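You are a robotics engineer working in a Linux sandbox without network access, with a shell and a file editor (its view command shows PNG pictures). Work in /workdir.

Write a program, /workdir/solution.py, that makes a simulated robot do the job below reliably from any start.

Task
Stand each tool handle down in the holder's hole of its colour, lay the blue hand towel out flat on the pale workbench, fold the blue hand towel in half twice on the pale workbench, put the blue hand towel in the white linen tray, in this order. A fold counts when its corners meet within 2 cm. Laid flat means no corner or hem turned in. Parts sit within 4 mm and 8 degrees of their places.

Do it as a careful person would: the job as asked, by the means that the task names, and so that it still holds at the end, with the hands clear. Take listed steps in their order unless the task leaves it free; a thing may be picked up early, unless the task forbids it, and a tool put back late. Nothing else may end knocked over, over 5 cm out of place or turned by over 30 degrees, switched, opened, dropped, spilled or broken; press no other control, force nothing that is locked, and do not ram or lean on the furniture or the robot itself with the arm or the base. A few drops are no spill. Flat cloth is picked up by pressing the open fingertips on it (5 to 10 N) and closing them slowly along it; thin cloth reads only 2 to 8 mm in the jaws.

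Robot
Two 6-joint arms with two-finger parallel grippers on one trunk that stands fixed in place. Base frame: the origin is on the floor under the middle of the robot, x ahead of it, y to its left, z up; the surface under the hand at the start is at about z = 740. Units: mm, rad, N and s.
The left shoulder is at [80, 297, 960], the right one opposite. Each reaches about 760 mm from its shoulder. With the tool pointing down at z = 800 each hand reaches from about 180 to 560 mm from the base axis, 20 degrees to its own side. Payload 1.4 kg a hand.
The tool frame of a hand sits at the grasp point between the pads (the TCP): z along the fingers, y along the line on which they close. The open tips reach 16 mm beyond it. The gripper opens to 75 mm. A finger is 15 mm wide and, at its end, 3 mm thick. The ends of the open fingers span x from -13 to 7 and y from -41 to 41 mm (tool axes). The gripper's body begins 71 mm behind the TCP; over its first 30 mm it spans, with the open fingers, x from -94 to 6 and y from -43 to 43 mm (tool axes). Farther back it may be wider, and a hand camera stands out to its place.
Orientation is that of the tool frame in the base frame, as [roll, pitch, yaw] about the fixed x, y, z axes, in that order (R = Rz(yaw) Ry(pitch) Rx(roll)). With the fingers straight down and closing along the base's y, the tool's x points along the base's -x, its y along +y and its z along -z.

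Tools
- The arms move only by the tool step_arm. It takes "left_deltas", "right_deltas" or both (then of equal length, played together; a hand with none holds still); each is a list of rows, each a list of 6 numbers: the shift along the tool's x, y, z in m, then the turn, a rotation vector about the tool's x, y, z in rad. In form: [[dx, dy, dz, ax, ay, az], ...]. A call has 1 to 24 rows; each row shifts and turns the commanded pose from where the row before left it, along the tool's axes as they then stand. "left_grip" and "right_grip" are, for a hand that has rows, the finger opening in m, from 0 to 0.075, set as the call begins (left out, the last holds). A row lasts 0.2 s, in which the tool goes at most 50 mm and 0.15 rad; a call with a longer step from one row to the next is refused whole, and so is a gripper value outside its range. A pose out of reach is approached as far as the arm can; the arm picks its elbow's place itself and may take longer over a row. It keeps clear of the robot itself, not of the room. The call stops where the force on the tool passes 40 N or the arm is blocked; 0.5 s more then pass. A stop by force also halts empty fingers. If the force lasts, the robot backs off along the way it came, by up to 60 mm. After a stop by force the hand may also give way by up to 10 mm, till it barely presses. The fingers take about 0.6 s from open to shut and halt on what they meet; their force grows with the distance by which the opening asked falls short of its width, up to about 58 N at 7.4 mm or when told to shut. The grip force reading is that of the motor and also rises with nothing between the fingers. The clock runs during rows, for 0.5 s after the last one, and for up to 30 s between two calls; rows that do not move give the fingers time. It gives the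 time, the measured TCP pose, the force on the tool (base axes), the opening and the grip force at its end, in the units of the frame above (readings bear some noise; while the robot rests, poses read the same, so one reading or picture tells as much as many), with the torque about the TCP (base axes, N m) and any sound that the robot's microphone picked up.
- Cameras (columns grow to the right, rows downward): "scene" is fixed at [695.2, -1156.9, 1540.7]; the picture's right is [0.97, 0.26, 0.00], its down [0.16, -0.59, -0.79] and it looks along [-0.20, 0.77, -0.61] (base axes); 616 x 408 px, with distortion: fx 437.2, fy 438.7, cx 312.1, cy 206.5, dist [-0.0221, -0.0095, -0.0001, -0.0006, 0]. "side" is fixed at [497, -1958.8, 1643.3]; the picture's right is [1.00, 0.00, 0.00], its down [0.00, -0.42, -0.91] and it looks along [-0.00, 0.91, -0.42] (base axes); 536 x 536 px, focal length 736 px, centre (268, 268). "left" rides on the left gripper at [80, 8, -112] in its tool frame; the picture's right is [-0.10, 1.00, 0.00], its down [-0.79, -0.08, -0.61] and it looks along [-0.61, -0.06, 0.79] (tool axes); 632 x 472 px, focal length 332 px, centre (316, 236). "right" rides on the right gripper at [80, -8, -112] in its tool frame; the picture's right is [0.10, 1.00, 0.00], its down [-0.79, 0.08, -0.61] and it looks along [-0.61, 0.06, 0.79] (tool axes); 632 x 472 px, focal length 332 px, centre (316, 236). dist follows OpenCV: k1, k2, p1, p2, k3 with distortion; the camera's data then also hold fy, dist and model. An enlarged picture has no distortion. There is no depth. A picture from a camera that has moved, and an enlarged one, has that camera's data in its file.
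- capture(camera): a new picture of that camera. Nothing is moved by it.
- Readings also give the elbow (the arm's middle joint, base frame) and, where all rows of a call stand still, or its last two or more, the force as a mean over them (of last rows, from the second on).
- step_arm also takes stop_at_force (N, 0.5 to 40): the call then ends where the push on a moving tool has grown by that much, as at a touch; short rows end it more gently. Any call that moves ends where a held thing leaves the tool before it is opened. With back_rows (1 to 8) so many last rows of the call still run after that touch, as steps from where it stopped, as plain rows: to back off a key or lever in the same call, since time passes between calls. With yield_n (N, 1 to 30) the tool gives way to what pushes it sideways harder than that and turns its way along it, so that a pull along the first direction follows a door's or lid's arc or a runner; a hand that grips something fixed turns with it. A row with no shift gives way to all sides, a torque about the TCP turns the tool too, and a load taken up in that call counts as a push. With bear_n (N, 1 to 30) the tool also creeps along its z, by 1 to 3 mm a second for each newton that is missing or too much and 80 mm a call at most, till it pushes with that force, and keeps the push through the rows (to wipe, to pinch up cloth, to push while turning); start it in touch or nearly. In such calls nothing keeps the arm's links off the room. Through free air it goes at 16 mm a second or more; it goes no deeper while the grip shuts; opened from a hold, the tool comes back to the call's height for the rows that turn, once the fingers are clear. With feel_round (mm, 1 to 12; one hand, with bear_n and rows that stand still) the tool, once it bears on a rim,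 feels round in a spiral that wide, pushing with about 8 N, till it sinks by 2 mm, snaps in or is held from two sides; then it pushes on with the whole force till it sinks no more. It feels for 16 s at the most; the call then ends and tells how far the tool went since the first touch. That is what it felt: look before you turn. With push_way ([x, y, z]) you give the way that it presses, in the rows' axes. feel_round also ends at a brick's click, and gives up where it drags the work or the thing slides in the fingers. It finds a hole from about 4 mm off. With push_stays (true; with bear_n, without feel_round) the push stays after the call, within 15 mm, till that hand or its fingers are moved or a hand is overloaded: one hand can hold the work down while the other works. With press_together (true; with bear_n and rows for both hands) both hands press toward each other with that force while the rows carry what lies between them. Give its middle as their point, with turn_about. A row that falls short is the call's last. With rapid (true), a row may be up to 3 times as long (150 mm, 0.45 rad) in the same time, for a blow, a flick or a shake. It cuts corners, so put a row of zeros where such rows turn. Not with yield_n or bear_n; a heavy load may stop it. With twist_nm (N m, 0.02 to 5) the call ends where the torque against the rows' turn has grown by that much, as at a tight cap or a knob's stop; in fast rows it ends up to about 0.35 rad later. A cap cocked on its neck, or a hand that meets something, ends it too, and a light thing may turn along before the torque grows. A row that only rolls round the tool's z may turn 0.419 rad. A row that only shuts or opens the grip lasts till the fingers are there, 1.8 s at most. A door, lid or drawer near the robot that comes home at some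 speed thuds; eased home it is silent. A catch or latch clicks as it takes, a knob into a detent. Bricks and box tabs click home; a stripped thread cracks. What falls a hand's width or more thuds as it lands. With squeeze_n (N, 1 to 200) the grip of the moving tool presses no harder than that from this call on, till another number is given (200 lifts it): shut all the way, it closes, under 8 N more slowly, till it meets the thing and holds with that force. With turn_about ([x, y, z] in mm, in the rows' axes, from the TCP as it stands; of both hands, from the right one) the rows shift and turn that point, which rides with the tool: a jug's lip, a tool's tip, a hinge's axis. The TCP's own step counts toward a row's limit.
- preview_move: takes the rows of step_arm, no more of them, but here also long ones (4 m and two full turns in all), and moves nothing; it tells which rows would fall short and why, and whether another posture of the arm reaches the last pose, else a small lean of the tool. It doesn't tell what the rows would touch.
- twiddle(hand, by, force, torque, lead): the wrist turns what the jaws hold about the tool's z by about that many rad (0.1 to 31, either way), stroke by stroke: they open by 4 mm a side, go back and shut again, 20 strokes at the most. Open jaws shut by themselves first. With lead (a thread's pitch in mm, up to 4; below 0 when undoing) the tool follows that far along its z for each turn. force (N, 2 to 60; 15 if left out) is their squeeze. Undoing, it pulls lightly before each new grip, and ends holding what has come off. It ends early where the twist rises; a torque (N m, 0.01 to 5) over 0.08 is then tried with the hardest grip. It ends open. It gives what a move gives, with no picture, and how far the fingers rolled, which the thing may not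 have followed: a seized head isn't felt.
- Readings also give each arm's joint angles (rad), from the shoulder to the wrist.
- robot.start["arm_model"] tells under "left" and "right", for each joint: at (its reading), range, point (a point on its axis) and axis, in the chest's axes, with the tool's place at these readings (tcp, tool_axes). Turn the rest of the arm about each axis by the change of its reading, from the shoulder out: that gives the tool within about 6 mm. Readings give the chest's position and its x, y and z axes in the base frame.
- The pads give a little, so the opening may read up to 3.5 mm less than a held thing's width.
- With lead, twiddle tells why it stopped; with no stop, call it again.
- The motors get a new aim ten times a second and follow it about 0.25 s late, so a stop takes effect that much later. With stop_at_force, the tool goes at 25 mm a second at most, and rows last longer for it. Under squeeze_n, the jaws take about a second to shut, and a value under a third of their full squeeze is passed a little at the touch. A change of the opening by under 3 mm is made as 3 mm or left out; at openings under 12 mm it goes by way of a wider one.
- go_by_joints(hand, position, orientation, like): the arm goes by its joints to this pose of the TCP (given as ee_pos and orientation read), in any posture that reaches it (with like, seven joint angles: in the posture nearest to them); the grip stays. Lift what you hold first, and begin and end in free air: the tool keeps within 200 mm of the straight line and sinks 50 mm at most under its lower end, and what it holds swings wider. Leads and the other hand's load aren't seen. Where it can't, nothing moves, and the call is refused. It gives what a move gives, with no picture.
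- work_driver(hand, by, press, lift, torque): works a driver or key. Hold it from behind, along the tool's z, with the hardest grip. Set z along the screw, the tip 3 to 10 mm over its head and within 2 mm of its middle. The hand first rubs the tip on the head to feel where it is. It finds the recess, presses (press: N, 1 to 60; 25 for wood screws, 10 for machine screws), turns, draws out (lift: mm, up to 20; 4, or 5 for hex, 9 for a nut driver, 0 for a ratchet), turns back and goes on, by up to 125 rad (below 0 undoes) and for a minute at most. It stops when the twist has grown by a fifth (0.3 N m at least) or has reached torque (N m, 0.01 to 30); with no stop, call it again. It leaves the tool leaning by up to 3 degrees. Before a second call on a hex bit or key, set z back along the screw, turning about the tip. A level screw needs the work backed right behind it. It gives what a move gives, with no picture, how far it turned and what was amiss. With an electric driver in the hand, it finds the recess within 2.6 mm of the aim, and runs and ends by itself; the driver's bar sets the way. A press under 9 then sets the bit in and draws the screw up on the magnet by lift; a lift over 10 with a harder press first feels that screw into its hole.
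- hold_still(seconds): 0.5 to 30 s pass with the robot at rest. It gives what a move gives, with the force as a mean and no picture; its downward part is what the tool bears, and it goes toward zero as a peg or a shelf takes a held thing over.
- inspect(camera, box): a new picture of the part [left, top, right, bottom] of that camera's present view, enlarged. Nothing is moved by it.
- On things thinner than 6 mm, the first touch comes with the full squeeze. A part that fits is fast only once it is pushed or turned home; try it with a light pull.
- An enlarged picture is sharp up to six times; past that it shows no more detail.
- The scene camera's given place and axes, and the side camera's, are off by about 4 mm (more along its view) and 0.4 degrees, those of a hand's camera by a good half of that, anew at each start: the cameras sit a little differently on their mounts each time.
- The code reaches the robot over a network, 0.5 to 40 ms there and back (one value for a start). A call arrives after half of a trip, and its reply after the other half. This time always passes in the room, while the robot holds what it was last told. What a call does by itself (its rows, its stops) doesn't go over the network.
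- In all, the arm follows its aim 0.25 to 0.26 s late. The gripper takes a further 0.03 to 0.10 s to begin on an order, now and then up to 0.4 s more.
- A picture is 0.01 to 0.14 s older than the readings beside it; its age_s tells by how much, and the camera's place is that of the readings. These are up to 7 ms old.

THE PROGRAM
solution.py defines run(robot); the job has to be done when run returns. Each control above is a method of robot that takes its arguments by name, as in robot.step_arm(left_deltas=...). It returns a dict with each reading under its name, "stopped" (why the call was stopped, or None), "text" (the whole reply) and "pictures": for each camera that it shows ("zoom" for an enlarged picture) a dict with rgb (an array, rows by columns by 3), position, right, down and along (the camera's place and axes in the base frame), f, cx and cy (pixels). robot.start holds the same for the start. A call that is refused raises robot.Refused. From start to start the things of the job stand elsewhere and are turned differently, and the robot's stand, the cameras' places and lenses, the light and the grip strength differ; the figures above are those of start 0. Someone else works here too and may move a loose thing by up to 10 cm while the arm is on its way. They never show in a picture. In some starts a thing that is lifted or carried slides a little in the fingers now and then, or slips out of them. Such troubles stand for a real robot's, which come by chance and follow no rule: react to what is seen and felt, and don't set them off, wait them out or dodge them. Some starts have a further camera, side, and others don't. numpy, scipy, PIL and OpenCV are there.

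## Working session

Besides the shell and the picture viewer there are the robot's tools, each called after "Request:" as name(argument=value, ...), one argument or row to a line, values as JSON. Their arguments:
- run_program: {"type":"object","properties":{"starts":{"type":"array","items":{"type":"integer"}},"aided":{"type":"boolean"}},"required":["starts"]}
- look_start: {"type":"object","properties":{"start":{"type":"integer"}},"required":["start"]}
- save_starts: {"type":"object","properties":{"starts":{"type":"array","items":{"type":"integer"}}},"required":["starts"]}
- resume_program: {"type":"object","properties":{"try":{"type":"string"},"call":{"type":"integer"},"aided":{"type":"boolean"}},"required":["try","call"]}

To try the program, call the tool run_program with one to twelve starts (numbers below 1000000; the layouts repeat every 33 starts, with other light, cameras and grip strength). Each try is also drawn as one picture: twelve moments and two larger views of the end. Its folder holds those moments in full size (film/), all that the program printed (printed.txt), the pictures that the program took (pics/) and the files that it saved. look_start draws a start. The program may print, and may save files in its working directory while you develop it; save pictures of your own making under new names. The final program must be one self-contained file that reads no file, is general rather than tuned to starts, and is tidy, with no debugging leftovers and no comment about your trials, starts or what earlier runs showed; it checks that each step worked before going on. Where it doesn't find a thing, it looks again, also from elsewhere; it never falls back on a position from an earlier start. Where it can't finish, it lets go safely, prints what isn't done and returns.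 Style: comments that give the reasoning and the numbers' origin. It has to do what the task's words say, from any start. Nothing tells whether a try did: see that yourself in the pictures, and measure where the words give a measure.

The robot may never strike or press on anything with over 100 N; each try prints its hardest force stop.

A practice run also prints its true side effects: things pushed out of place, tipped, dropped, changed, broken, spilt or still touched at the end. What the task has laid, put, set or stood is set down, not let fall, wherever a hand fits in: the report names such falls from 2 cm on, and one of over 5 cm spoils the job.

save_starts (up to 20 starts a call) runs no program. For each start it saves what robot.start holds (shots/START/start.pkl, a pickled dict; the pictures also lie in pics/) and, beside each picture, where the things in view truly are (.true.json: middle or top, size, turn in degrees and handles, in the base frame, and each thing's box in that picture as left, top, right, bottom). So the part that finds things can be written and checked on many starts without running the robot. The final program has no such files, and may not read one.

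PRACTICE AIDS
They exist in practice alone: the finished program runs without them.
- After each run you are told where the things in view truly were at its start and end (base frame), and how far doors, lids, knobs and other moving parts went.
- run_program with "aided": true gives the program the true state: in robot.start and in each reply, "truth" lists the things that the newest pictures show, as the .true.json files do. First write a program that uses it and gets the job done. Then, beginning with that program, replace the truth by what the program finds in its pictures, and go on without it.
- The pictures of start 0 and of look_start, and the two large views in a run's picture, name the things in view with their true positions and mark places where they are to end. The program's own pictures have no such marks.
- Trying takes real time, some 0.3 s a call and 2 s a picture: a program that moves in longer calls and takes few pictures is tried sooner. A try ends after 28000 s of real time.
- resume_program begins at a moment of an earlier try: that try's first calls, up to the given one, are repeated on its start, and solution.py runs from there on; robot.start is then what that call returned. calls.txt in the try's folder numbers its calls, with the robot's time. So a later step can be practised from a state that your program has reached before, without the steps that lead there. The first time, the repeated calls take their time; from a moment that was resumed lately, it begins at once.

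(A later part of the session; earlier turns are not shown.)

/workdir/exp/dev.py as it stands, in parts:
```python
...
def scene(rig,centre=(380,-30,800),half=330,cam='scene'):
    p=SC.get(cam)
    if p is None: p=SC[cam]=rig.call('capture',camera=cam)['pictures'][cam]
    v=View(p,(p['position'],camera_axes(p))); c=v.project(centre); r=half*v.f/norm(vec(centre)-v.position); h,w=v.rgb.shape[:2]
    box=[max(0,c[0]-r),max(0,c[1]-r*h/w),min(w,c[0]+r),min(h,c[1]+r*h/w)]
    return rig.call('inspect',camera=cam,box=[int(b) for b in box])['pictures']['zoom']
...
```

```bash
cd /workdir; cat src/20_view.py src/45_room.py src/60_towel_sight.py src/65_towel.py
```

```text
# ---------------------------------------------------------------- pictures

def camera_axes(picture):
    return np.array([picture["right"], picture["down"], picture["along"]]).T


class View:
    """A picture without distortion, and the true pose of its camera."""

    def __init__(self, picture, pose, hidden=None, gains=1.0):
        self.rgb = np.clip(picture["rgb"][..., :3] * gains, 0, 255).astype(np.uint8)
        self.f = picture["f"]
        self.centre = vec(picture["cx"], picture["cy"]) - 0.5      # pixel centres lie at whole numbers here
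        self.position, self.axes = pose
        self.hidden = np.zeros(self.rgb.shape[:2], bool) if hidden is None else hidden

    def project(self, points):
        local = (np.asarray(points, float) - self.position) @ self.axes
        return self.f * local[..., :2] / np.maximum(local[..., 2:], 1e-3) + self.centre

    def rays(self, pixels):
        flat = (np.asarray(pixels, float) - self.centre) / self.f
        return np.concatenate([flat, np.ones(flat.shape[:-1] + (1,))], -1) @ self.axes.T

    def at_height(self, pixels, z):
        rays = self.rays(pixels)
        return self.position + rays * (z - self.position[2]) / np.minimum(rays[..., 2:], -1e-3)

    def plan(self, grid, z=BENCH, image=None):
        """The picture as if it lay in the level plane z, on the grid; and which cells it shows."""
        to_camera = self.axes.T @ np.column_stack([[0, grid.step, 0], [grid.step, 0, 0], vec(grid.low, z) - self.position])
        mapping = np.array([[self.f, 0, self.centre[0]], [0, self.f, self.centre[1]], [0, 0, 1]]) @ to_camera
        size = grid.shape[::-1]
        plan = cv2.warpPerspective(self.rgb if image is None else image, mapping, size,
                                   flags=cv2.INTER_LINEAR | cv2.WARP_INVERSE_MAP, borderMode=cv2.BORDER_REPLICATE)
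        shown = np.pad(~self.hidden[2:-2, 2:-2], 2).astype(np.uint8)
        seen = cv2.warpPerspective(shown, mapping, size, flags=cv2.INTER_NEAREST | cv2.WARP_INVERSE_MAP) > 0
        depth = to_camera[2, 0] * np.arange(size[0]) + to_camera[2, 1] * np.arange(size[1])[:, None] + to_camera[2, 2]
        return plan, seen & (depth > 1)

    def plan_mask(self, grid, z, mask):
        plan, seen = self.plan(grid, z, mask.astype(np.uint8) * 255)
        return (plan > 127) & seen


class Grid:
    """Cells on a level plane; rows run along x, columns along y."""

    def __init__(self, low, high, step):
        self.low, self.step = vec(low)[:2], step
        self.shape = tuple(int(n) for n in np.ceil((vec(high)[:2] - self.low) / step))

    def place(self, pixels):
        """From (column, row) to (x, y)."""
        return self.low + self.step * np.asarray(pixels, float)[..., ::-1]

    def pixel(self, places):
        return ((np.asarray(places, float)[..., :2] - self.low) / self.step)[..., ::-1]

    def sample(self, image, places):
        cells = np.clip(np.rint(self.pixel(places)[..., ::-1]).astype(int), 0, np.array(self.shape) - 1)
        return image[cells[..., 0], cells[..., 1]]

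    def places(self):
        return self.low + self.step * np.moveaxis(np.indices(self.shape), 0, -1)


def disc(radius):
    return cv2.getStructuringElement(cv2.MORPH_ELLIPSE, (2 * int(radius) + 1,) * 2)


def grown(mask, radius):
    return cv2.dilate(mask.astype(np.uint8), disc(radius)) > 0


def shrunk(mask, radius):
    return cv2.erode(mask.astype(np.uint8), disc(radius)) > 0


def patches(mask, least=1):
    """The connected parts of a mask with at least so many cells, largest first."""
    count, labels, stats, _ = cv2.connectedComponentsWithStats(mask.astype(np.uint8))
    order = sorted(range(1, count), key=lambda k: -stats[k, cv2.CC_STAT_AREA])
    return [labels == k for k in order if stats[k, cv2.CC_STAT_AREA] >= least]


def outline(mask):
    """The longest outer contour, as (column, row)."""
    contours = cv2.findContours(mask.astype(np.uint8), cv2.RETR_EXTERNAL, cv2.CHAIN_APPROX_NONE)[0]
    return max(contours, key=len)[:, 0].astype(float)



# ---------------------------------------------------------------- keeping clear of things

class Box:
    """A thing standing on the bench: its middle, the heading of its length, its size and the height of its top."""

    def __init__(self, middle, yaw, length, width, top):
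        self.middle, self.yaw, self.half, self.top = vec(middle)[:2], yaw, vec(length, width) / 2, top
        self.axes = np.array([toward(yaw), toward(yaw + 90)])

    def distance(self, points):
        """In plan; negative inside."""
        return (np.abs((np.asarray(points)[..., :2] - self.middle) @ self.axes.T) - self.half).max(axis=-1)

    def corners(self):
        return self.middle + (self.half * [[1, 1], [-1, 1], [-1, -1], [1, -1]]) @ self.axes


BEAM = Box((0, 0), 90, 900, 300, 885)       # the robot's own shoulder beam


def hand_points(pose, opening):
    """Points on the skin of a gripper.  A finger is a wedge, upright on the camera's side and slanting on the other."""
    finger = opening / 2
    # Slices across the tool's z: z, x from, x to, half the width.
    slices = np.array([(TIP, -10, 6, finger + 3), (-10, -35, 6, finger + 12), (-45, -94, 6, max(finger + 25, 43)),
                       (-100, -94, 6, 45), (-170, -80, -10, 35)])
    points = [vec(x0 + (x1 - x0) * u, half * v, z)
              for a, b in itertools.pairwise(slices) for z, x0, x1, half in np.linspace(a, b, 4)
              for u in np.linspace(0, 1, 5) for v in (-1, 0, 1)]
    camera = [vec(103 + dx, y, -130 + dz) for dx, dz in ((16, 0), (-16, 0), (0, 16), (0, -16)) for y in (-20, 20)]
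    return pose[0] + np.array(points + camera) @ pose[1].T


def clear_of(boxes, pose, opening, margin=2.0):
    points = hand_points(pose, opening)
    return not any(np.any((box.distance(points) < margin) & (points[:, 2] < box.top + margin)) for box in boxes)


def apart(poses, opening):
    """The gap between the two grippers."""
    left, right = (hand_points(poses[hand], opening) for hand in HANDS)
    return np.linalg.norm(left[:, None] - right, axis=2).min()


# ---------------------------------------------------------------- seeing the towel

CLOTH = BENCH + 2.0     # top of one layer of the towel
TABLE = Grid((120, -760), (860, 480), 1.0)
# Sizes measured in pictures.
TOWEL = vec(475, 296)
TRAY, TRAY_RIM, TRAY_FLOOR = vec(320, 225), BENCH + 30, BENCH + 4


def bluish(rgb):
    """The towel has 1.6 times as much blue as red, wood 0.6 and white or grey things at most 1.1.
    Its blurred border is taken up to where it is half wood."""
    red, green, blue = channels(rgb)
    return grown((blue > 1.25 * red) & (blue > 1.04 * green), 2) & (blue > 0.95 * red)


def blackish(rgb):
    """The robot's own dark grey."""
    return (rgb.max(axis=2) < 75) & (np.ptp(rgb, axis=2) < 12)


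def silhouette(views, colour, grid, z):
    """Which cells of the level plane z have that colour, and which are seen at all.  What stands up covers too
    much in a slanting view, never too little: so one view of something else there decides."""
    inside, outside = np.zeros(grid.shape, bool), np.zeros(grid.shape, bool)
    places = grid.places().astype(np.float32)
    for view in views:
        mask = colour(view.rgb)
        seen = view.plan_mask(grid, z, ~grown(shrunk(blackish(view.rgb) & ~mask, 2), 4))
        seen &= np.linalg.norm(places - view.position[:2].astype(np.float32), axis=2) < 1.9 * (view.position[2] - z)
        mask = view.plan_mask(grid, z, mask)
        inside |= seen & mask
        outside |= seen & ~mask
    return inside & ~outside, inside | outside


def bench_edge(views, limit):
    """The x of the bench's near edge: there the floor's yellow gives way to paler wood, all along y up to `limit`."""
    grid = Grid((BEAM.half[1], limit - 550), (400, limit), 1.5)
    rises = []
    for view in views:
        plan, seen = view.plan(grid)
        seen &= woody(plan)
        tint = np.log((plan[..., 2] + 8.0) / (plan[..., 0] + 8.0))
        rises.append(np.where(seen[4:] & seen[:-4], np.clip(tint[4:] - tint[:-4], -0.15, 0.15), 0).sum(axis=1))
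    return grid.low[0] + grid.step * (np.argmax(ndimage.gaussian_filter1d(sum(rises), 1.5)) + 2)


def find_tray(views):
    """The large white rectangle on the bench, or None."""
    grid = Grid((120, -860), (860, 480), 2.0)
    white = silhouette(views, whitish, grid, TRAY_RIM)[0]
    for patch in patches(grown(shrunk(shrunk(grown(white, 3), 3), 8), 8), 0.3 * TRAY.prod() / grid.step ** 2):
        middle, size, degrees = cv2.minAreaRect(grid.place(outline(patch)).astype(np.float32))
        if np.abs(sorted(size) - TRAY[::-1]).max() < 25:
            return Box(middle, wrap(2 * (degrees + (90 if size[1] > size[0] else 0))) / 2, *TRAY, TRAY_RIM)
    return None


def rim(mask, grid):
    """The outline of a mask as points 1 mm apart, anticlockwise."""
    points = ndimage.gaussian_filter1d(grid.place(outline(mask)), 1.5 / grid.step, axis=0, mode="wrap")
    if cv2.contourArea(points.astype(np.float32), oriented=True) < 0:
        points = points[::-1]
    points = np.vstack([points, points[:1]])
    along = np.r_[0, np.cumsum(np.linalg.norm(np.diff(points, axis=0), axis=1))]
    return np.column_stack([np.interp(np.arange(along[-1]), along, points[:, k]) for k in range(2)])


class Corner:
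    """A place where the outline juts out."""

    def __init__(self, points, index):
        self.index = index
        self.point = points[index]
        around = np.roll(points, -index, axis=0)
        (a, self.ahead, rough_a), (b, self.behind, rough_b) = fit_line(around[5:36]), fit_line(around[:-36:-1][4:])
        self.angle = np.degrees(np.arctan2(cross(self.ahead, self.behind), self.ahead @ self.behind)) % 360
        self.inward = toward(heading(self.ahead) + self.angle / 2)
        # The towel's own corner is square and sharp, with straight hems; a fold's is blunt or round.
        apex = a + self.ahead * cross(b - a, self.behind) / max(cross(self.ahead, self.behind), 0.1)
        self.flaw = abs(self.angle - 90) / 20 + max(norm(apex - self.point) - 2, 0) / 3 + (rough_a + rough_b) / 2
        if self.flaw < 1:
            self.point = apex


def corners_of(points):
    """The corners along an outline."""
    ahead, behind = np.roll(points, -22, axis=0) - points, np.roll(points, 22, axis=0) - points
    angle = np.degrees(np.arctan2(cross(ahead, behind), (ahead * behind).sum(axis=1))) % 360
    sharpest = (angle == ndimage.minimum_filter1d(angle, 51, mode="wrap")) & (angle < 140)
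    return [Corner(points, index) for index in np.flatnonzero(sharpest)]


class Towel:
    """The towel as it lies, from views of it."""

    def __init__(self, views, grid=TABLE, z=CLOTH):
        blue, seen = silhouette(views, bluish, grid, z)
        # Gaps between the views count as towel where it lies all round them.
        found = patches(blue | (~seen & shrunk(grown(blue, 12 / grid.step), 12 / grid.step)), 2000 / grid.step ** 2)
        if not found:
            raise Failed("the towel is not in sight")
        self.grid, self.mask = grid, ndimage.binary_fill_holes(found[0])
        self.area = self.mask.sum() * grid.step ** 2
        self.rim = rim(self.mask, grid)
        self.middle = grid.places()[self.mask].mean(axis=0)
        self.corners = corners_of(self.rim)

    def covers(self, places):
        return self.grid.sample(self.mask, places)

    def rectangle(self):
        """The rectangle that most of the outline follows, and how far the outline strays from it at worst."""
        middle, size, degrees = cv2.minAreaRect(self.rim.astype(np.float32))
        box = Box(middle, wrap(2 * (degrees + (90 if size[1] > size[0] else 0))) / 2, max(size), min(size), CLOTH)

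        def strays(x):
            return Box(x[:2], *x[2:], CLOTH).distance(self.rim)

        x = optimize.least_squares(strays, vec(box.middle, box.yaw, 2 * box.half), loss="cauchy", f_scale=3).x
        return Box(x[:2], *x[2:], CLOTH), np.abs(strays(x)).max()


# ---------------------------------------------------------------- handling the towel

# Where the left hand goes to look at the towel: x, offset from the middle of the free strip, z, yaw, lean.
# The right hand goes to the mirrored places.
TOWEL_LOOKOUTS = [(320, 190, 965, -80, -10), (290, 140, 990, -8, 0), (480, 140, 1000, -15, 27)]
SPAN = 36.0             # the fingers gather this much cloth into a pleat; a smaller one slips out
NEAR = 295.0            # the towel's near hem is let go here, where the hands clear the robot's body whichever way they face
INSET = 10.0            # from a hem to the middle of the fingers, whose ends are 15 mm wide


def on_cloth(place, yaw, lean):
    """The pose whose fingertips touch flat cloth at that place."""
    rotation = facing(yaw, lean)
    return vec(place, CLOTH + 7 * abs(np.sin(np.radians(lean)))) - TIP * rotation[:, 2], rotation


def lifted(poses, height):
    return {hand: raised(pose, height) for hand, pose in poses.items()}


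class Cloth:
    """What the hands can do with cloth on the free strip of bench between the tool board and the tray."""

    def __init__(self, rig, views, things):
        self.rig, self.arms = rig, rig.arms
        self.things = things                        # what the hands have to keep clear of, the holder first
        self.limit = things[0].middle[1] - 105      # the board reaches this far from the holder's middle
        self.edge = bench_edge(views, self.limit - 20)
        self.tray = find_tray(views)
        self.y = self.limit - 50 - TOWEL[1] / 2     # the middle of the strip

    def go(self, *poses, **options):
        """Move the hands through poses, each a dict by hand; being stopped on the way fails the step."""
        trouble = self.rig.move({hand: [pose[hand] for pose in poses] for hand in poses[0]}, **options)
        if trouble:
            raise Failed(trouble)

    def abreast(self, x, z, lean, width, yaw=0.0):
        """Both hands side by side over the strip, turned in by `yaw`."""
        return {hand: (vec(x, self.y + arm.side * width / 2, z), facing(-arm.side * yaw, lean))
                for hand, arm in self.arms.items()}

    def clear(self, poses, opening=SPAN):
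        """Whether the hands reach these poses and touch neither each other nor anything on the bench."""
        boxes = self.things + [BEAM] + ([self.tray] if self.tray else [])
        return (all(self.arms[hand].reaches(pose) and clear_of(boxes, pose, opening, 6) for hand, pose in poses.items())
                and (len(poses) == 1 or apart(poses, opening) > 25))

    def survey(self):
        self.views = []
        for x, aside, z, yaw, lean in TOWEL_LOOKOUTS:
            poses = self.abreast(x, z, lean, 2 * aside, -yaw)
            self.go({hand: self.arms[hand].eased(pose) for hand, pose in poses.items()}, grips=dict.fromkeys(HANDS, 75))
            self.views += [self.rig.look(hand) for hand in HANDS]
        return Towel(self.views)

    def touching(self, hand, place, yaw):
        """A pose for a pinch at that place, as upright as reach and room allow; or None."""
        poses = ({hand: on_cloth(place, yaw, lean)} for lean in (0, 10, -10, 20, -18, 30, -26, 40))
        return next((pose[hand] for pose in poses if self.clear(pose) and self.clear(lifted(pose, 50))), None)

    def pinch(self, poses, span=SPAN, force=7):
        """Press the open fingertips on the cloth, close them by steps and lift.  Returns the hands that hold it."""
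        self.go(lifted(poses, 50), grips=dict.fromkeys(poses, span))
        self.go(lifted(poses, 12), speed=90)
        self.rig.settle(lifted(poses, 12), 2.0)
        self.go(lifted(poses, 2), speed=50)
        self.rig.still(poses, 5, bear_n=force)
        for share in (0.67, 0.35, 0):
            self.rig.still(poses, 3, grips=dict.fromkeys(poses, share * span), bear_n=force)
        # The pressing has left the command some 20 mm too deep, so the first lift is straight up.
        for _ in range(2):
            if not self.rig.move(lifted(poses, 50), speed=90):
                break
        return [hand for hand in poses if self.arms[hand].opening > 1.4]

    def release(self, hands, span=SPAN):
        self.rig.still(hands, 3, grips=dict.fromkeys(hands, span))
        self.go({hand: raised(self.rig.pose(hand), 60) for hand in hands}, speed=90)

    def stretch(self, held, width):
        """Move the hands apart till they trail their command: the hem between them is taut.  `held` gives their
        poses for a width.  Returns the width."""
        for width in np.arange(width, TOWEL[1], 12):
            self.go(held(width), speed=60)
            reached = norm(self.rig.pose("left")[0] - self.rig.pose("right")[0])
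            if reached < width - 11:
                break
        return reached

    def shake_out(self):
        """With a corner of a short side in each hand: let the towel hang, swing it out and lay it down."""
        width = TOWEL[1] - 2 * SPAN - 20
        # Higher up the fingers have to point ahead; the less they do, the straighter the towel hangs.
        self.go(self.abreast(330, 950, 15, width, 15), self.abreast(420, 1235, 65, width, 15), speed=170)
        width = self.stretch(lambda width: self.abreast(420, 1235, 65, width, 15), width + 12)

        def at(x, z, lean, yaw=15):
            return self.abreast(x, z, lean, width, yaw)

        far = max(x for x in range(450, int(self.edge + 420), 5) if self.clear(at(x + 12, 1205, 75)))
        self.go(at(far - 320, 1200, 65), speed=150)
        self.rig.still(HANDS, 6)
        # The hanging towel is a pendulum with a period of a second.  The hands go ahead for half of that, and
        # down when it has swung out; so its hem lands far out and no longer moving ahead, which would tuck it in.
        swing = [at(far - 220, 1205, 75), at(far - 95, 1208, 75), at(far, 1205, 75),
                 at(far, 1125, 75), at(far, 1020, 59), at(far - 30, 970, 49)]
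        trouble = self.rig.follow({hand: [poses[hand] for poses in swing] for hand in HANDS}, rapid=True)
        if trouble:
            raise Failed(trouble)
        # Dragging straightens it.  Leaning back at the end holds the near hem off the bench.
        near = NEAR
        self.go(at(near + 110, 850, -15, 0), speed=150)
        self.go(at(near + 4, 780, -35, 0), at(near, 759, -25, 0), speed=80)
        # The pinch is undone as it was made, on the bench: the outer fingers smooth the corners out.
        self.rig.still(HANDS, 3, bear_n=4)
        rows = {f"{hand}_deltas": [[0, arm.side * SPAN / 12000, 0, 0, 0, 0]] * 2 for hand, arm in self.arms.items()}
        for opening in (0.4 * SPAN, 0.7 * SPAN, SPAN):
            self.rig.call("step_arm", **rows, left_grip=opening / 1000, right_grip=opening / 1000, bear_n=4)
        for arm in self.arms.values():
            arm.command = arm.q.copy()
        self.go({hand: raised(self.rig.pose(hand), 60) for hand in HANDS}, speed=90)

    def carried(self, poses, middle, yaw, z):
        """The hands' poses moved as one: to that middle and height, and the left toward `yaw` from the right."""
        left, right = (poses[hand][0] for hand in HANDS)
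        spin = turn([0, 0, np.radians(yaw - heading(left - right))])
        return {hand: self.arms[hand].tilted((vec(middle + (spin @ (point - (left + right) / 2))[:2], z), spin @ rotation))
                for hand, (point, rotation) in poses.items()}

    def plan_fold(self, ends, half, landings):
        """A fold about the line between two points on opposite hems: taken up there, the two halves hang side by
        side, and are laid down together.  `landings` lists where the middle of the folded towel may come, and the
        heading toward its open side.  Returns the poses for the pinch, the hang and the laying."""
        for (middle, trailing), order, flips, lean in itertools.product(
                landings, (1, -1), itertools.product((0, 180), repeat=2), (0, 12, 24)):
            left, right = ends[::order]
            yaw = heading(left - right)
            if abs(wrap(yaw - 90)) > 75:
                continue
            pinch = {hand: on_cloth(place, inward + flip, -lean / 2 if flip else lean)
                     for hand, place, inward, flip in zip(HANDS, (left, right), (yaw + 180, yaw), flips)}
            if not self.clear(pinch):
                continue
            way, top = toward(trailing), BENCH + half + 45
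            path = [self.carried(pinch, (left + right) / 2, yaw, top)] + [
                self.carried(pinch, middle + along * way, trailing + 90, z)
                for along, z in ((half / 2, top), (half / 2, top - 25), (half / 2 - 45, top - 60), (25 - half / 2, BENCH + 50),
                                 (8 - half / 2, BENCH + 24))]
            if all(map(self.clear, path)) and self.rig.allows(lifted(pinch, 50), pinch, *path):
                return pinch, path
        raise Failed("the hands can't get at the towel to fold it")
```

```bash
cd /workdir; cat exp/dev.py exp/scoop.py exp/snap.py exp/flat.py exp/t33.py exp/t20.py exp/fold0.py exp/off.py
```

```text
import pickle, time, os, copy
np.set_printoptions(precision=1,suppress=True,linewidth=200)
def dump(name,obj): pickle.dump(obj,open(name+'.pkl','wb'))
class Spy:
    """counts calls and keeps the newest truth"""
    def __init__(s,robot,n=0): s._r=robot; s.n=n; s.start=robot.start; s.Refused=robot.Refused; s.truth={}; s.last=robot.start; s._t(robot.start)
    def _t(s,r):
        for t in r.get('truth') or []: s.truth[t['name']]=t
    def __getattr__(s,name):
        def f(**kw):
            s.n+=1; r=getattr(s._r,name)(**kw); s._t(r)
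            if 'clock' in r: s.last=r
            if r.get('stopped') or 'out of reach' in r['text']: log('   !',s.n,[l[-170:] for l in extra(r)])
            return r
        return f
def extra(r): return [l for l in r['text'].split('\n') if not l.startswith(('left_','right_','chest','clock')) and 'joints allow' not in l]
def checkpoint(rig,name,more=None):
    dump('cp_'+name,(rig.robot.n,{h:dict(a.__dict__) for h,a in rig.arms.items()},rig.gripper,(more,rig.gains,'v2'))); log('CHECKPOINT',name,'call',rig.robot.n,'clock',rig.robot.last['clock'])
def restore(robot,path):
    n,arms,gr,more=pickle.load(open('/workdir/runs/'+path+'.pkl','rb'))
    rig=Rig.__new__(Rig); rig.robot=Spy(robot,n); rig.gripper=gr; rig.arms={}
    for h,d in arms.items(): a=Arm.__new__(Arm); a.__dict__.update(d); rig.arms[h]=a
    if isinstance(more,tuple) and more[-1]=='v2': more,rig.gains,_=more
    else: rig.gains={h:48/np.mean(pickle.load(open('/workdir/shots/%s/start.pkl'%path.split('start')[1].split('/')[0],'rb'))['pictures'][h]['rgb'][-70:-5,200:450,:3],axis=(0,1)) for h in HANDS}
    for h,a in rig.arms.items():
        if not hasattr(a,'picture'): a.picture=pickle.load(open('/workdir/shots/%s/start.pkl'%path.split('start')[1].split('/')[0],'rb'))['pictures'][h]
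    rig.more=more
    return rig
def scene(rig,centre=(380,-30,800),half=330,cam='scene'):
    p=SC.get(cam)
    if p is None: p=SC[cam]=rig.call('capture',camera=cam)['pictures'][cam]
    v=View(p,(p['position'],camera_axes(p))); c=v.project(centre); r=half*v.f/norm(vec(centre)-v.position); h,w=v.rgb.shape[:2]
    box=[max(0,c[0]-r),max(0,c[1]-r*h/w),min(w,c[0]+r),min(h,c[1]+r*h/w)]
    return rig.call('inspect',camera=cam,box=[int(b) for b in box])['pictures']['zoom']
SC={}
def tow(rig,msg=''):
    t=rig.robot.truth.get('blue hand towel',{}); print('  [',rig.robot.n,msg,'] towel',t.get('own_corners'),'open',t.get('lies_open'),'top',t.get('top_z'),{k:v for k,v in t.items() if k not in('name','centre','corners','top_z','own_corners','lies_open','box')})
    return np.array(t.get('own_corners',[]))
def state(rig,h,msg=''):
    a=rig.arms[h]; r=rig.robot.last; print('  [',rig.robot.n,msg,']',h,a.pose[0],'F',a.force,'open',a.opening,r[h+'_grip_force'],'lag',(a.command-a.q)*1000,extra(r))
def dist(c): print('   edges',[round(norm(c[k]-c[(k+1)%4])) for k in range(4)],'diag',round(norm(c[0]-c[2])),round(norm(c[1]-c[3])))
def pinch0(rig,spots,width=36,z=762,steps=(24,12,0),n=7):
    hs=list(spots)
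    up={h:(vec(p,820),R) for h,(p,R) in spots.items()}
    rig.move(up,grips={h:width for h in hs}); rig.settle(up,2.5)
    rig.move({h:(vec(p,z),R) for h,(p,R) in spots.items()},speed=80)
    rig.still(hs,8,bear_n=n)
    for h in hs: state(rig,h,'bear')
    for w in steps:
        rig.still(hs,4,grips={h:w for h in hs},bear_n=n)
    for h in hs: state(rig,h,'closed')
def restore2(robot,path,n):
    rig=restore(robot,path); rig.robot.n=n
    for a in rig.arms.values(): a.read(robot.start); a.command=a.q.copy()
    return rig
def survey0(rig,name,y=-70):
    views=[]
    for l,r in (((270,1000,5),(350,1020,20)),((430,1060,30),(330,940,-12))):
        rig.move({'left':(vec(l[0],y+135,l[1]),facing(-8,l[2])),'right':(vec(r[0],y-135,r[1]),facing(8,r[2]))},grips={'left':75,'right':75})
        views+=[rig.look(h) for h in HANDS]
    ch=Chart(views); im=ch.rgb.copy(); m=patches(ch.blue)[0]
    cv2.drawContours(im,[outline(m).astype(int)],-1,(255,255,0),1)
    c=tow(rig,name)
    if len(c):
        dist(c)
        for k,p in enumerate(c): u=tuple(map(int,TABLE.pixel(p))); cv2.circle(im,u,4,(255,0,0),1); cv2.putText(im,str(k+1),u,0,.5,(255,255,255))
    print('   area',m.sum()); cv2.imwrite(f'chart_{name}.png',im[:700,400:1000,::-1]); dump('views_'+name,[v.__dict__ for v in views])
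    return ch,c
def two(x,z,lean,w=250,y=-70,yaw=20): return {'left':(vec(x,y+w/2,z),facing(-yaw,lean)),'right':(vec(x,y-w/2,z),facing(yaw,lean))}
def ways(*ps): return {h:[p[h] for p in ps] for h in HANDS}
def seq(pts,ns):
    out={h:[] for h in HANDS}
    for a,b,n in zip(pts,pts[1:],ns):
        for h in HANDS: out[h]+=[between(a[h],b[h],(i+1)/n) for i in range(n)]
    return out
def stretch(rig,x,z,lean,w,y=-70,yaw=20):
    for k in range(10):
        rig.move(two(x,z,lean,w,y,yaw),speed=60)
        got=rig.pose('left')[0][1]-rig.pose('right')[0][1]
        print('   w',w,'got',round(got),[rig.arms[h].force for h in HANDS])
        if got<w-12: return got
        w+=12
    return got
def near_corner(rig,h,p,yaw,name=None):
    pose=(vec(p+35*toward(yaw),850),facing(yaw)); rig.move({h:pose},grips={h:75}); v=rig.look(h)
    g=Grid(p-110,p+110,0.5); ch=Chart([v],g); m=patches(ch.blue)[0]
    cs=corners_of(rim(m,g)); c=min(cs,key=lambda c:norm(c.point-p))
    print('   corner',c.point,'angle',round(c.angle),'inward',round(heading(c.inward)),'flaw',round(c.flaw,2))
    return c
def pinch1(rig,spots,width=28,steps=(19,12,0),n=7,lift=45,look=False):
    hs=list(spots)
    at=lambda z:{h:(vec(p,z),R) for h,(p,R) in spots.items()}
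    rig.move(at(800),grips={h:width for h in hs})
    rig.move(at(770),speed=80); rig.settle(at(770),3); rig.move(at(761),speed=50)
    rig.still(hs,6,bear_n=n)
    print('   at',[rig.pose(h)[0]-vec(spots[h][0],0) for h in hs])
    if look: [rig.look(h) for h in hs]
    for w in steps: rig.still(hs,3,grips={h:w for h in hs},bear_n=n)
    rig.move({h:raised(rig.pose(h),lift) for h in hs},speed=90)
    for h in hs: state(rig,h,'lifted')
    if look: [rig.look(h) for h in hs]
    assert all(rig.arms[h].opening>1 for h in hs)
def start_no():
    import re
    m=re.search(r'start(\d+)',os.getcwd()); return int(m.group(1)) if m else -1

class Chart:
    def __init__(self, views, grid=TABLE, z=CLOTH):
        self.grid = grid
        self.rgb = np.zeros(grid.shape + (3,), np.uint8)
        best = np.full(grid.shape, np.inf, np.float32)
        places = grid.places().astype(np.float32)
        for view in views:
            plan, seen = view.plan(grid, z)
            seen &= view.plan_mask(grid, z, ~grown(shrunk(blackish(view.rgb) & ~bluish(view.rgb), 2), 4))
            height = view.position[2] - z
            slope = np.linalg.norm(places - view.position[:2].astype(np.float32), axis=2) / height
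            blur = height * (1 + slope ** 2)
            better = seen & (slope < 1.9) & (blur < best)
            self.rgb[better], best[better] = plan[better], blur[better]
        self.blue,self.seen=silhouette(views,bluish,grid,z)

def log(*a):
    with open('log.txt','a') as f: print(*a,file=f)
def run(robot):
    import traceback
    try: main(robot)
    except Exception as e: print('EXC',repr(e)[:200],[(f.name,f.lineno) for f in traceback.extract_tb(e.__traceback__)][1:])
def keep(w): return {k:(v.__dict__ if isinstance(v,Box) else [b.__dict__ for b in v] if k=='things' else v) for k,v in w.__dict__.items() if k not in('rig','arms','views','towel')}
def as_box(d): b=Box.__new__(Box); b.__dict__.update(d); return b
def revive(robot,path):
    rig=restore(robot,path); w=Cloth.__new__(Cloth); d=dict(rig.more); d['things']=[as_box(b) for b in d['things']]
    if d.get('tray'): d['tray']=as_box(d['tray'])
    w.__dict__.update(d); w.rig=rig; w.arms=rig.arms; return rig,w
def load_views(path,gains=1):
    out=[]
    for d in pickle.load(open(path if path.startswith(('/','runs')) else '/workdir/runs/'+path+'.pkl','rb')):
        v=View.__new__(View); v.__dict__.update(d); out.append(v)
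    return out
def save_chart(w,name,extra=()):
    ch=Chart(w.views); im=ch.rgb.copy(); T=Towel(w.views)
    cv2.drawContours(im,[outline(T.mask).astype(int)],-1,(255,255,0),1)
    t=w.rig.robot.truth.get('blue hand towel',{}); c=np.array(t.get('own_corners',[]))
    for k,p in enumerate(c): u=tuple(map(int,TABLE.pixel(p))); cv2.circle(im,u,4,(255,0,0),1); cv2.putText(im,str(k+1),u,0,.5,(255,255,255))
    y=int(w.y+760); cv2.imwrite(f'chart_{name}.png',im[20:660,y-230:y+230,::-1]); dump('views_'+name,[v.__dict__ for v in w.views])
    b,s=T.rectangle()
    log('  ',name,w.rig.robot.n,'open',t.get('lies_open'),'top',t.get('top_z'),'rect',b.middle,round(b.yaw),2*b.half,'stray',round(s),'area',T.area, 'edges',[round(norm(c[k]-c[(k+1)%4])) for k in range(len(c))])
def corners(rig,msg,cam=None):
    if cam: scene(rig,(550,-50,950),420,cam)
    else: rig.look('left')
    t=rig.robot.truth['blue hand towel']; log('  ',rig.robot.n,msg,[rig.pose(h)[0].round().tolist() for h in HANDS],[[int(v) for v in c] for c in t['own_corners']],t['lies_open'],'top',t['top_z'])
def prev(rig,h,pose):
    a=rig.arms[h]
    try: q=a.solve(pose)
    except OutOfReach: return 'no ik'
    r=rig.robot._r.preview_move(**{h+'_deltas':[a.row(a.command,q).tolist()]}); rig.robot.n+=1; return r['text'][:200]
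def stack(rig,msg='',h='right'):
    rig.look(h); c=np.array(rig.robot.truth['blue hand towel']['own_corners']); log('  ',rig.robot.n,msg,c.astype(int).tolist(),'spread',round(max(norm(a-b) for a in c for b in c)),'top',rig.robot.truth['blue hand towel']['top_z']); return c
def on_bench(place,yaw,lean): return raised(on_cloth(place,yaw,lean),BENCH-CLOTH)
def slide(rig,P,Q,rows,force,**kw):
    d={f'{h}_deltas':[list(vec(P[h][1].T@(Q[h][0]-P[h][0])/1000/rows,rotvec(P[h][1].T@Q[h][1])/rows))]*rows for h in P}
    return rig.call('step_arm',**d,bear_n=force,**kw)
def px_shift(a,b):
    s=cv2.SIFT_create(400,contrastThreshold=0.01); (ka,da),(kb,db)=[s.detectAndCompute(v.rgb,(~grown(v.hidden,6)).astype(np.uint8)) for v in (a,b)]
    m=[x for x,y in cv2.BFMatcher().knnMatch(da,db,k=2) if x.distance<.7*y.distance]
    return round(float(np.median([norm(np.subtract(ka[x.queryIdx].pt,kb[x.trainIdx].pt)) for x in m])),1) if m else -1
def scooping(place, inward, yaw, roll, opening, lean=0):
    """outer fingertip on the bench at place"""
    R=turn(np.radians(roll)*vec(toward(inward-90),0))@facing(yaw,lean)
    out=R[:,1]*(-1 if R[:2,1]@toward(inward)>0 else 1)
    return vec(place,BENCH+7*abs(np.sin(np.radians(lean)))+3*np.sin(np.radians(max(roll,0))))-TIP*R[:,2]-out*opening/2,R
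def scoop(w,spots,steps,watch=None,force=5,lean=0,looks=(),lift=70):
    """spots: hand -> (hem point, inward, yaw); steps: (outer finger past the hem, opening, roll)"""
    rig=w.rig
    def at(along,opening,roll): return {h:scooping(p+along*toward(i),i,yaw,roll,opening,lean) for h,(p,i,yaw) in spots.items()}
    P=at(*steps[0])
    w.go(lifted(P,50),grips=dict.fromkeys(P,steps[0][1])); w.go(lifted(P,12),speed=90); rig.settle(lifted(P,12),2.0); w.go(lifted(P,2),speed=50)
    rig.still(P,5,bear_n=force); log('  at',[(rig.pose(h)[0]-P[h][0]) for h in P])
    for k,s in enumerate(steps[1:]):
        Q=at(*s); rows={}
        for h in P:
            d=Q[h][0]-P[h][0]; d[:2]+=0.6*(P[h][0]-rig.pose(h)[0])[:2]
            rows[f'{h}_deltas']=[list(vec(P[h][1].T@d/3000,rotvec(P[h][1].T@Q[h][1])/3))]*3
        rig.call('step_arm',**rows,**{f'{h}_grip':s[1]/1000 for h in P},bear_n=force); P=Q
        log('  ',s,[(rig.pose(h)[0]-P[h][0],w.arms[h].opening,w.arms[h].force) for h in P])
        if watch and k+1 in looks: watch()
    for h in P: w.arms[h].command=w.arms[h].q.copy()
    for _ in range(2):
        if not rig.move(lifted(P,lift+25),speed=90): break
    if watch: watch()
    log('  held',[w.arms[h].opening for h in P],[(rig.pose(h)[0]-P[h][0]) for h in P]); return P
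def zoom(rig,p,half=70): scene(rig,vec(p[:2],765),half)
def hem(w,h,p,inward):
    T=Towel([w.rig.look(h)],Grid(p-80,p+80,0.5)); s=np.arange(-70,70,.5)
    pts=p+s[:,None]*toward(inward); return pts[np.argmax(T.covers(pts))]
def snap(rig,h,name):
    im=rig.look(h).rgb[110:260,190:440].copy(); cv2.putText(im,name,(2,12),0,.42,(255,0,0)); SN.append(im)
SN=[]
def sheet(cols):
    ims=SN+[np.zeros_like(SN[0])]*(-len(SN)%cols); cv2.imwrite('sheet.png',np.vstack([np.hstack(ims[i:i+cols]) for i in range(0,len(ims),cols)])[...,::-1])
def close_up(rig,h,name,reach=42,up=0):
    p=rig.pose(h); im=cv2.resize(rig.look_closely(h,p[0]+(8-up)*p[1][:,2],reach).rgb,(400,299),interpolation=cv2.INTER_AREA); cv2.putText(im,name,(2,12),0,.45,(255,0,0)); SN.append(im)
def closer(w,h,c,yaw):
    pose=w.arms[h].eased((vec(c.point+35*toward(yaw),860),facing(yaw,-15))); w.go({h:pose},grips={h:75})
    T=Towel([w.rig.look(h)],Grid(c.point-110,c.point+110,0.5))
    return min(T.corners,key=lambda k:norm(k.point-c.point))
def near_pair(T):
    cs=T.corners; n=len(T.rim)
    pairs=[(a.flaw+b.flaw+abs((b.index-a.index)%n-290)/30+(a.point[0]+b.point[0])/400,a,b) for a in cs for b in cs if a is not b]
    return min(pairs,key=lambda p:p[0])[1:]
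def begin(robot):
    rig=Rig(Spy(robot)); views=calibrate(rig); checkpoint(rig,'cal'); dump('views_cal',[w.__dict__ for w in views])
    tw=Toolwork(rig,views); tw.find_holes(views); return rig,Cloth(rig,views,tw.holder())
def flatten(w,passes=3):
    rig=w.rig
    for k in range(passes+1):
        T=w.survey(); save_chart(w,str(k)); checkpoint(rig,f'p{k}',keep(w)); b,stray=T.rectangle()
        if stray<12 and np.all(np.abs(2*b.half-TOWEL)<16): return T
        if k==passes: break
        a,b=near_pair(T); poses={}
        for h,c,s in (('left',a,1),('right',b,-1)):
            c=closer(w,h,c,heading(c.inward)+45*s); yaw=heading(c.inward)+45*s
            p=c.point+9*toward(yaw)+(SPAN/2+3)*toward(yaw-90*s)
            while p[0]<w.edge+16: p+=toward(yaw)
            poses[h]=w.touching(h,p,yaw)
        held=w.pinch(poses); log('   held',held,[w.arms[h].opening for h in HANDS])
        if len(held)<2:
            rig.move({h:raised(poses[h],8) for h in HANDS}); w.release(HANDS); continue
        w.shake_out()
def corner_near(w,h,p,half=90):
    T=Towel([w.rig.look(h)],Grid(p-half,p+half,0.5)); return min(T.corners,key=lambda c:norm(c.point-p))
def main(robot):
    rig,w=revive(robot,'057_start198/cp_p3'); b=Towel(load_views('057_start198/views_3')).rectangle()[0]
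    def watch(n): [close_up(rig,h,n+h) for h in HANDS]
    way,side=b.axes; i=b.yaw; S={'left':1,'right':-1}; lean=8
    near={h:b.middle-b.half[0]*way+S[h]*b.half[1]*side for h in HANDS}; log(near,w.edge)
    w.go({h:raised(scooping(near[h]-15*S[h]*side,i,i-90*S[h],0,40,lean),75) for h in HANDS},grips=dict.fromkeys(HANDS,75))
    cs={h:corner_near(w,h,near[h]) for h in HANDS}; log({h:(c.point,round(c.angle),round(c.flaw,1)) for h,c in cs.items()}); stack(rig,'flat')
    spots={h:(hem(w,h,cs[h].point-17*S[h]*side,i),i,i-90*S[h]) for h in HANDS}; log(spots)
    P=scoop(w,spots,[(-4,37,3.5),(2,25,3.5),(7.5,14,4),(14.5,0,4)],lambda:watch('s'),8,lean,looks=(1,2),lift=30)
    stack(rig,'held'); rig.look('left')
    def at(s,z,d={h:0 for h in HANDS}): return {h:w.arms[h].tilted((vec(spots[h][0]+s*way+d[h],z),facing(i-90*S[h],lean))) for h in HANDS}
    w.go(at(10,880),at(0,975),speed=110); c=stack(rig,'up'); checkpoint(rig,'up',keep(w))
    w.go(at(110,900),speed=110); stack(rig,'over')
    far={h:corner_near(w,h,near[h]+275*way,110) for h in HANDS}; log({h:(c.point,round(c.angle),round(c.flaw,1)) for h,c in far.items()})
    d={h:far[h].point-cs[h].point for h in HANDS}; d={h:d[h]+2*((cs[h].point-spots[h][0])@way)*way*0 for h in HANDS}
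    w.go(at(-70,800,d),at(-32,772,d),speed=90); rig.settle(at(-32,768,d),2); stack(rig,'down'); watch('down'); checkpoint(rig,'down',keep(w))
    rig.still(HANDS,4,grips=dict.fromkeys(HANDS,40)); stack(rig,'open'); watch('open')
    w.go(at(0,780,d),at(30,800,d),at(20,850,d),speed=60); stack(rig,'free'); [close_up(rig,h,h,60,-80) for h in HANDS]; sheet(4)
    T=w.survey(); save_chart(w,'f1'); checkpoint(rig,'f1',keep(w))
def pinch_look(self, poses, span=SPAN, force=7):
    self.go(lifted(poses, 50), grips=dict.fromkeys(poses, span))
    self.go(lifted(poses, 12), speed=90)
    self.rig.settle(lifted(poses, 12), 2.0)
    self.go(lifted(poses, 2), speed=50)
    self.rig.still(poses, 5, bear_n=force)
    log('  at',[(self.rig.pose(h)[0]-poses[h][0]) for h in poses]); [self.rig.look(h) for h in poses]
    for k,share in enumerate((0.75,0.5,0.25,0)):
        self.rig.still(poses, 3, grips=dict.fromkeys(poses, share * span), bear_n=force)
        log('  share',share,[(self.rig.pose(h)[0]-poses[h][0],self.arms[h].opening,self.arms[h].force) for h in poses])
        if k in(1,3): [self.rig.look(h) for h in poses]
    for _ in range(2):
        if not self.rig.move(lifted(poses, 50), speed=90):
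            break
    [self.rig.look(h) for h in poses]
    return [hand for hand in poses if self.arms[hand].opening > 1.4]
def look_corners(w,name):
    T=w.survey(); save_chart(w,name); c=np.array(w.rig.robot.truth['blue hand towel']['own_corners']); log(c.tolist())
    checkpoint(w.rig,name,keep(w)); return T
def do_fold(w,ends,half,landings,span=SPAN):
    t=time.time(); pinch,path=w.plan_fold(ends,half,landings); log('planned',time.time()-t,[[(p[h][0].round().tolist(),round(heading(-p[h][1][:,0])),round(np.degrees(np.arccos(-p[h][1][2,2])))) for h in HANDS] for p in (pinch,path[1],path[-1])])
    held=pinch_look(w,pinch,span); log(held,[a.opening for a in w.arms.values()]); assert len(held)==2
    w.go(*path[:2],speed=130); w.rig.still(HANDS,5); corners(w.rig,'hang','scene')
    w.go(*path[2:],speed=110); corners(w.rig,'down','scene'); w.release(HANDS,span)
def main(robot):
    rig,w=revive(robot,'027_start198/cp_p1'); b=Towel(load_views('027_start198/views_1')).rectangle()[0]; corners(rig,'start')
    log(b.middle,b.yaw,b.half)
    ends=[b.middle+s*(b.half[1]-16)*b.axes[1] for s in (1,-1)]
    do_fold(w,ends,237,[(vec(w.edge+205,w.limit-205-d),a) for a in (45,-45,35,-35) for d in (0,30)],50)
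    b=look_corners(w,'f1').rectangle()[0]
def pinch_try(self, poses, spans, force=7, ok=(1.4,10),lift=50):
    todo=dict(poses); rig=self.rig
    self.go(lifted(poses, 50), grips=dict.fromkeys(poses, spans[0]))
    for span in spans:
        self.go(lifted(todo, 12), speed=90, grips=dict.fromkeys(todo, span))
        rig.settle(lifted(todo, 12), 2.0)
        self.go(lifted(todo, 2), speed=50)
        rig.still(todo, 5, bear_n=force)
        for k,share in enumerate((0.67,0.35,0)):
            rig.still(todo, 3, grips=dict.fromkeys(todo, share * span), bear_n=force)
        log('  span',span,[(h,rig.pose(h)[0]-poses[h][0],self.arms[h].opening) for h in todo]); [rig.look(h) for h in todo]
        good={h:p for h,p in todo.items() if ok[0]<self.arms[h].opening<ok[1]}
        todo={h:p for h,p in todo.items() if h not in good}
        if not todo: break
        for share in (0.35,0.67,1): rig.still(todo, 3, grips=dict.fromkeys(todo, share * span), bear_n=force)
        rig.move(lifted(todo,35),speed=90)
    for _ in range(2):
        if not rig.move(lifted(poses, lift), speed=90):
            break
    return [hand for hand in poses if self.arms[hand].opening > 1.4]
def look_corners(w,name):
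    T=w.survey(); save_chart(w,name); c=np.array(w.rig.robot.truth['blue hand towel']['own_corners']); log(c.tolist())
    checkpoint(w.rig,name,keep(w)); return T
def do_fold(w,ends,half,landings,spans):
    t=time.time(); pinch,path=w.plan_fold(ends,half,landings); log('planned',time.time()-t,[[(p[h][0].round().tolist(),round(heading(-p[h][1][:,0])),round(np.degrees(np.arccos(-p[h][1][2,2])))) for h in HANDS] for p in (pinch,path[1],path[-1])])
    held=pinch_try(w,pinch,spans); log(held,[a.opening for a in w.arms.values()]); assert len(held)==2
    w.go(*path[:2],speed=130); w.rig.still(HANDS,5); corners(w.rig,'hang'); scene(w.rig,path[1]['right'][0]-60*UP,200); log([a.opening for a in w.arms.values()])
    w.go(*path[2:],speed=110); corners(w.rig,'down'); scene(w.rig,path[-1]['right'][0],200); w.release(HANDS,spans[0])
import sys; sys.path.insert(0,'/workdir')
from solution import *
class Fake:
    Refused=Exception; start={}
def fake(path): return revive(Fake(),path)
```

```bash
cd /workdir; python3 - <<'P'
import json,glob,numpy as np
t=json.load(open(glob.glob('shots/0/pics/*scene.true.json')[0]))
print(json.dumps(t)[:3500])
P
```

```text
{"time_s": 0.0, "things": [{"name": "clay tool holder", "centre": [562.0, 240.0, 771.0], "size": [190.0, 60.0, 45.0], "yaw": -90.0, "tilt": 0, "foot_top_z": [749.0, 794.0], "box": [364, 122, 389, 160]}, {"name": "red round brush", "centre": [302.0, 245.0, 767.0], "size": [13.0, 13.0, 150.0], "yaw": 135.0, "tilt": 90, "foot_top_z": [761.0, 774.0], "box": [301, 122, 314, 142]}, {"name": "blue flat brush", "centre": [347.0, 246.0, 767.0], "size": [14.0, 13.0, 148.0], "yaw": 135.0, "tilt": 90, "foot_top_z": [760.0, 774.0], "box": [314, 124, 325, 144]}, {"name": "green loop tool", "centre": [392.0, 243.0, 767.0], "size": [19.0, 13.0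, 154.0], "yaw": 134.0, "tilt": 90, "foot_top_z": [758.0, 776.0], "box": [325, 124, 336, 146]}, {"name": "yellow ball tool", "centre": [437.0, 245.0, 767.0], "size": [13.0, 13.0, 150.0], "yaw": 139.0, "tilt": 90, "foot_top_z": [761.0, 774.0], "box": [337, 126, 348, 147]}, {"name": "black paddle tool", "centre": [482.0, 244.0, 767.0], "size": [13.0, 13.0, 152.0], "yaw": 137.0, "tilt": 90, "foot_top_z": [761.0, 774.0], "box": [351, 127, 361, 150]}, {"name": "blue hand towel", "centre": [421.0, -159.0, 757.0], "corners": [[350.0, -270.0, 742.0], [522.0, -215.0, 777.0], [531.0, -95.0, 742.0], [226.0, -81.0, 734.0]], "top_z": 802.0, "own_corners": [[488.0, -135.0, 741.0], [516.0, -221.0, 789.0], [389.0, -273.0, 741.0], [226.0, -81.0, 734.0]], "lies_open": 0.35, "box": [253, 183, 357, 228]}, {"name": "pale workbench", "top": [582.0, -150.0, 740.0], "size": [1190.0, 690.0], "yaw": -90.0}, {"name": "kit tray", "top": [469.0, -439.0, 744.0], "size": [219.0, 314.0], "yaw": -109.0}, {"name": "tool rest", "centre": [392.0, 274.0, 757.0], "size": [108.0, 220.0, 17.0], "yaw": -90.0, "tilt": 0, "foot_top_z": [749.0, 766.0], "box": [300, 125, 364, 146]}, {"name": "tool board", "centre": [437.0, 240.0, 744.0], "size": [210.0, 330.0, 9.0], "yaw": -90.0, "tilt": 0, "foot_top_z": [740.0, 749.0], "box": [291, 124, 391, 165]}, {"name": "door lever", "centre": [-61.0, 521.0, 1021.0], "handles": [[-92.0, 443.0, 1022.0]], "moves": "turns", "axis": [0.0, -1.0, 0.0], "pivot": [-22.0, 501.0, 1020.0], "now": -0.0, "shut_open": [0.0, 40.0], "box": [211, 33, 243, 42]}]}
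```

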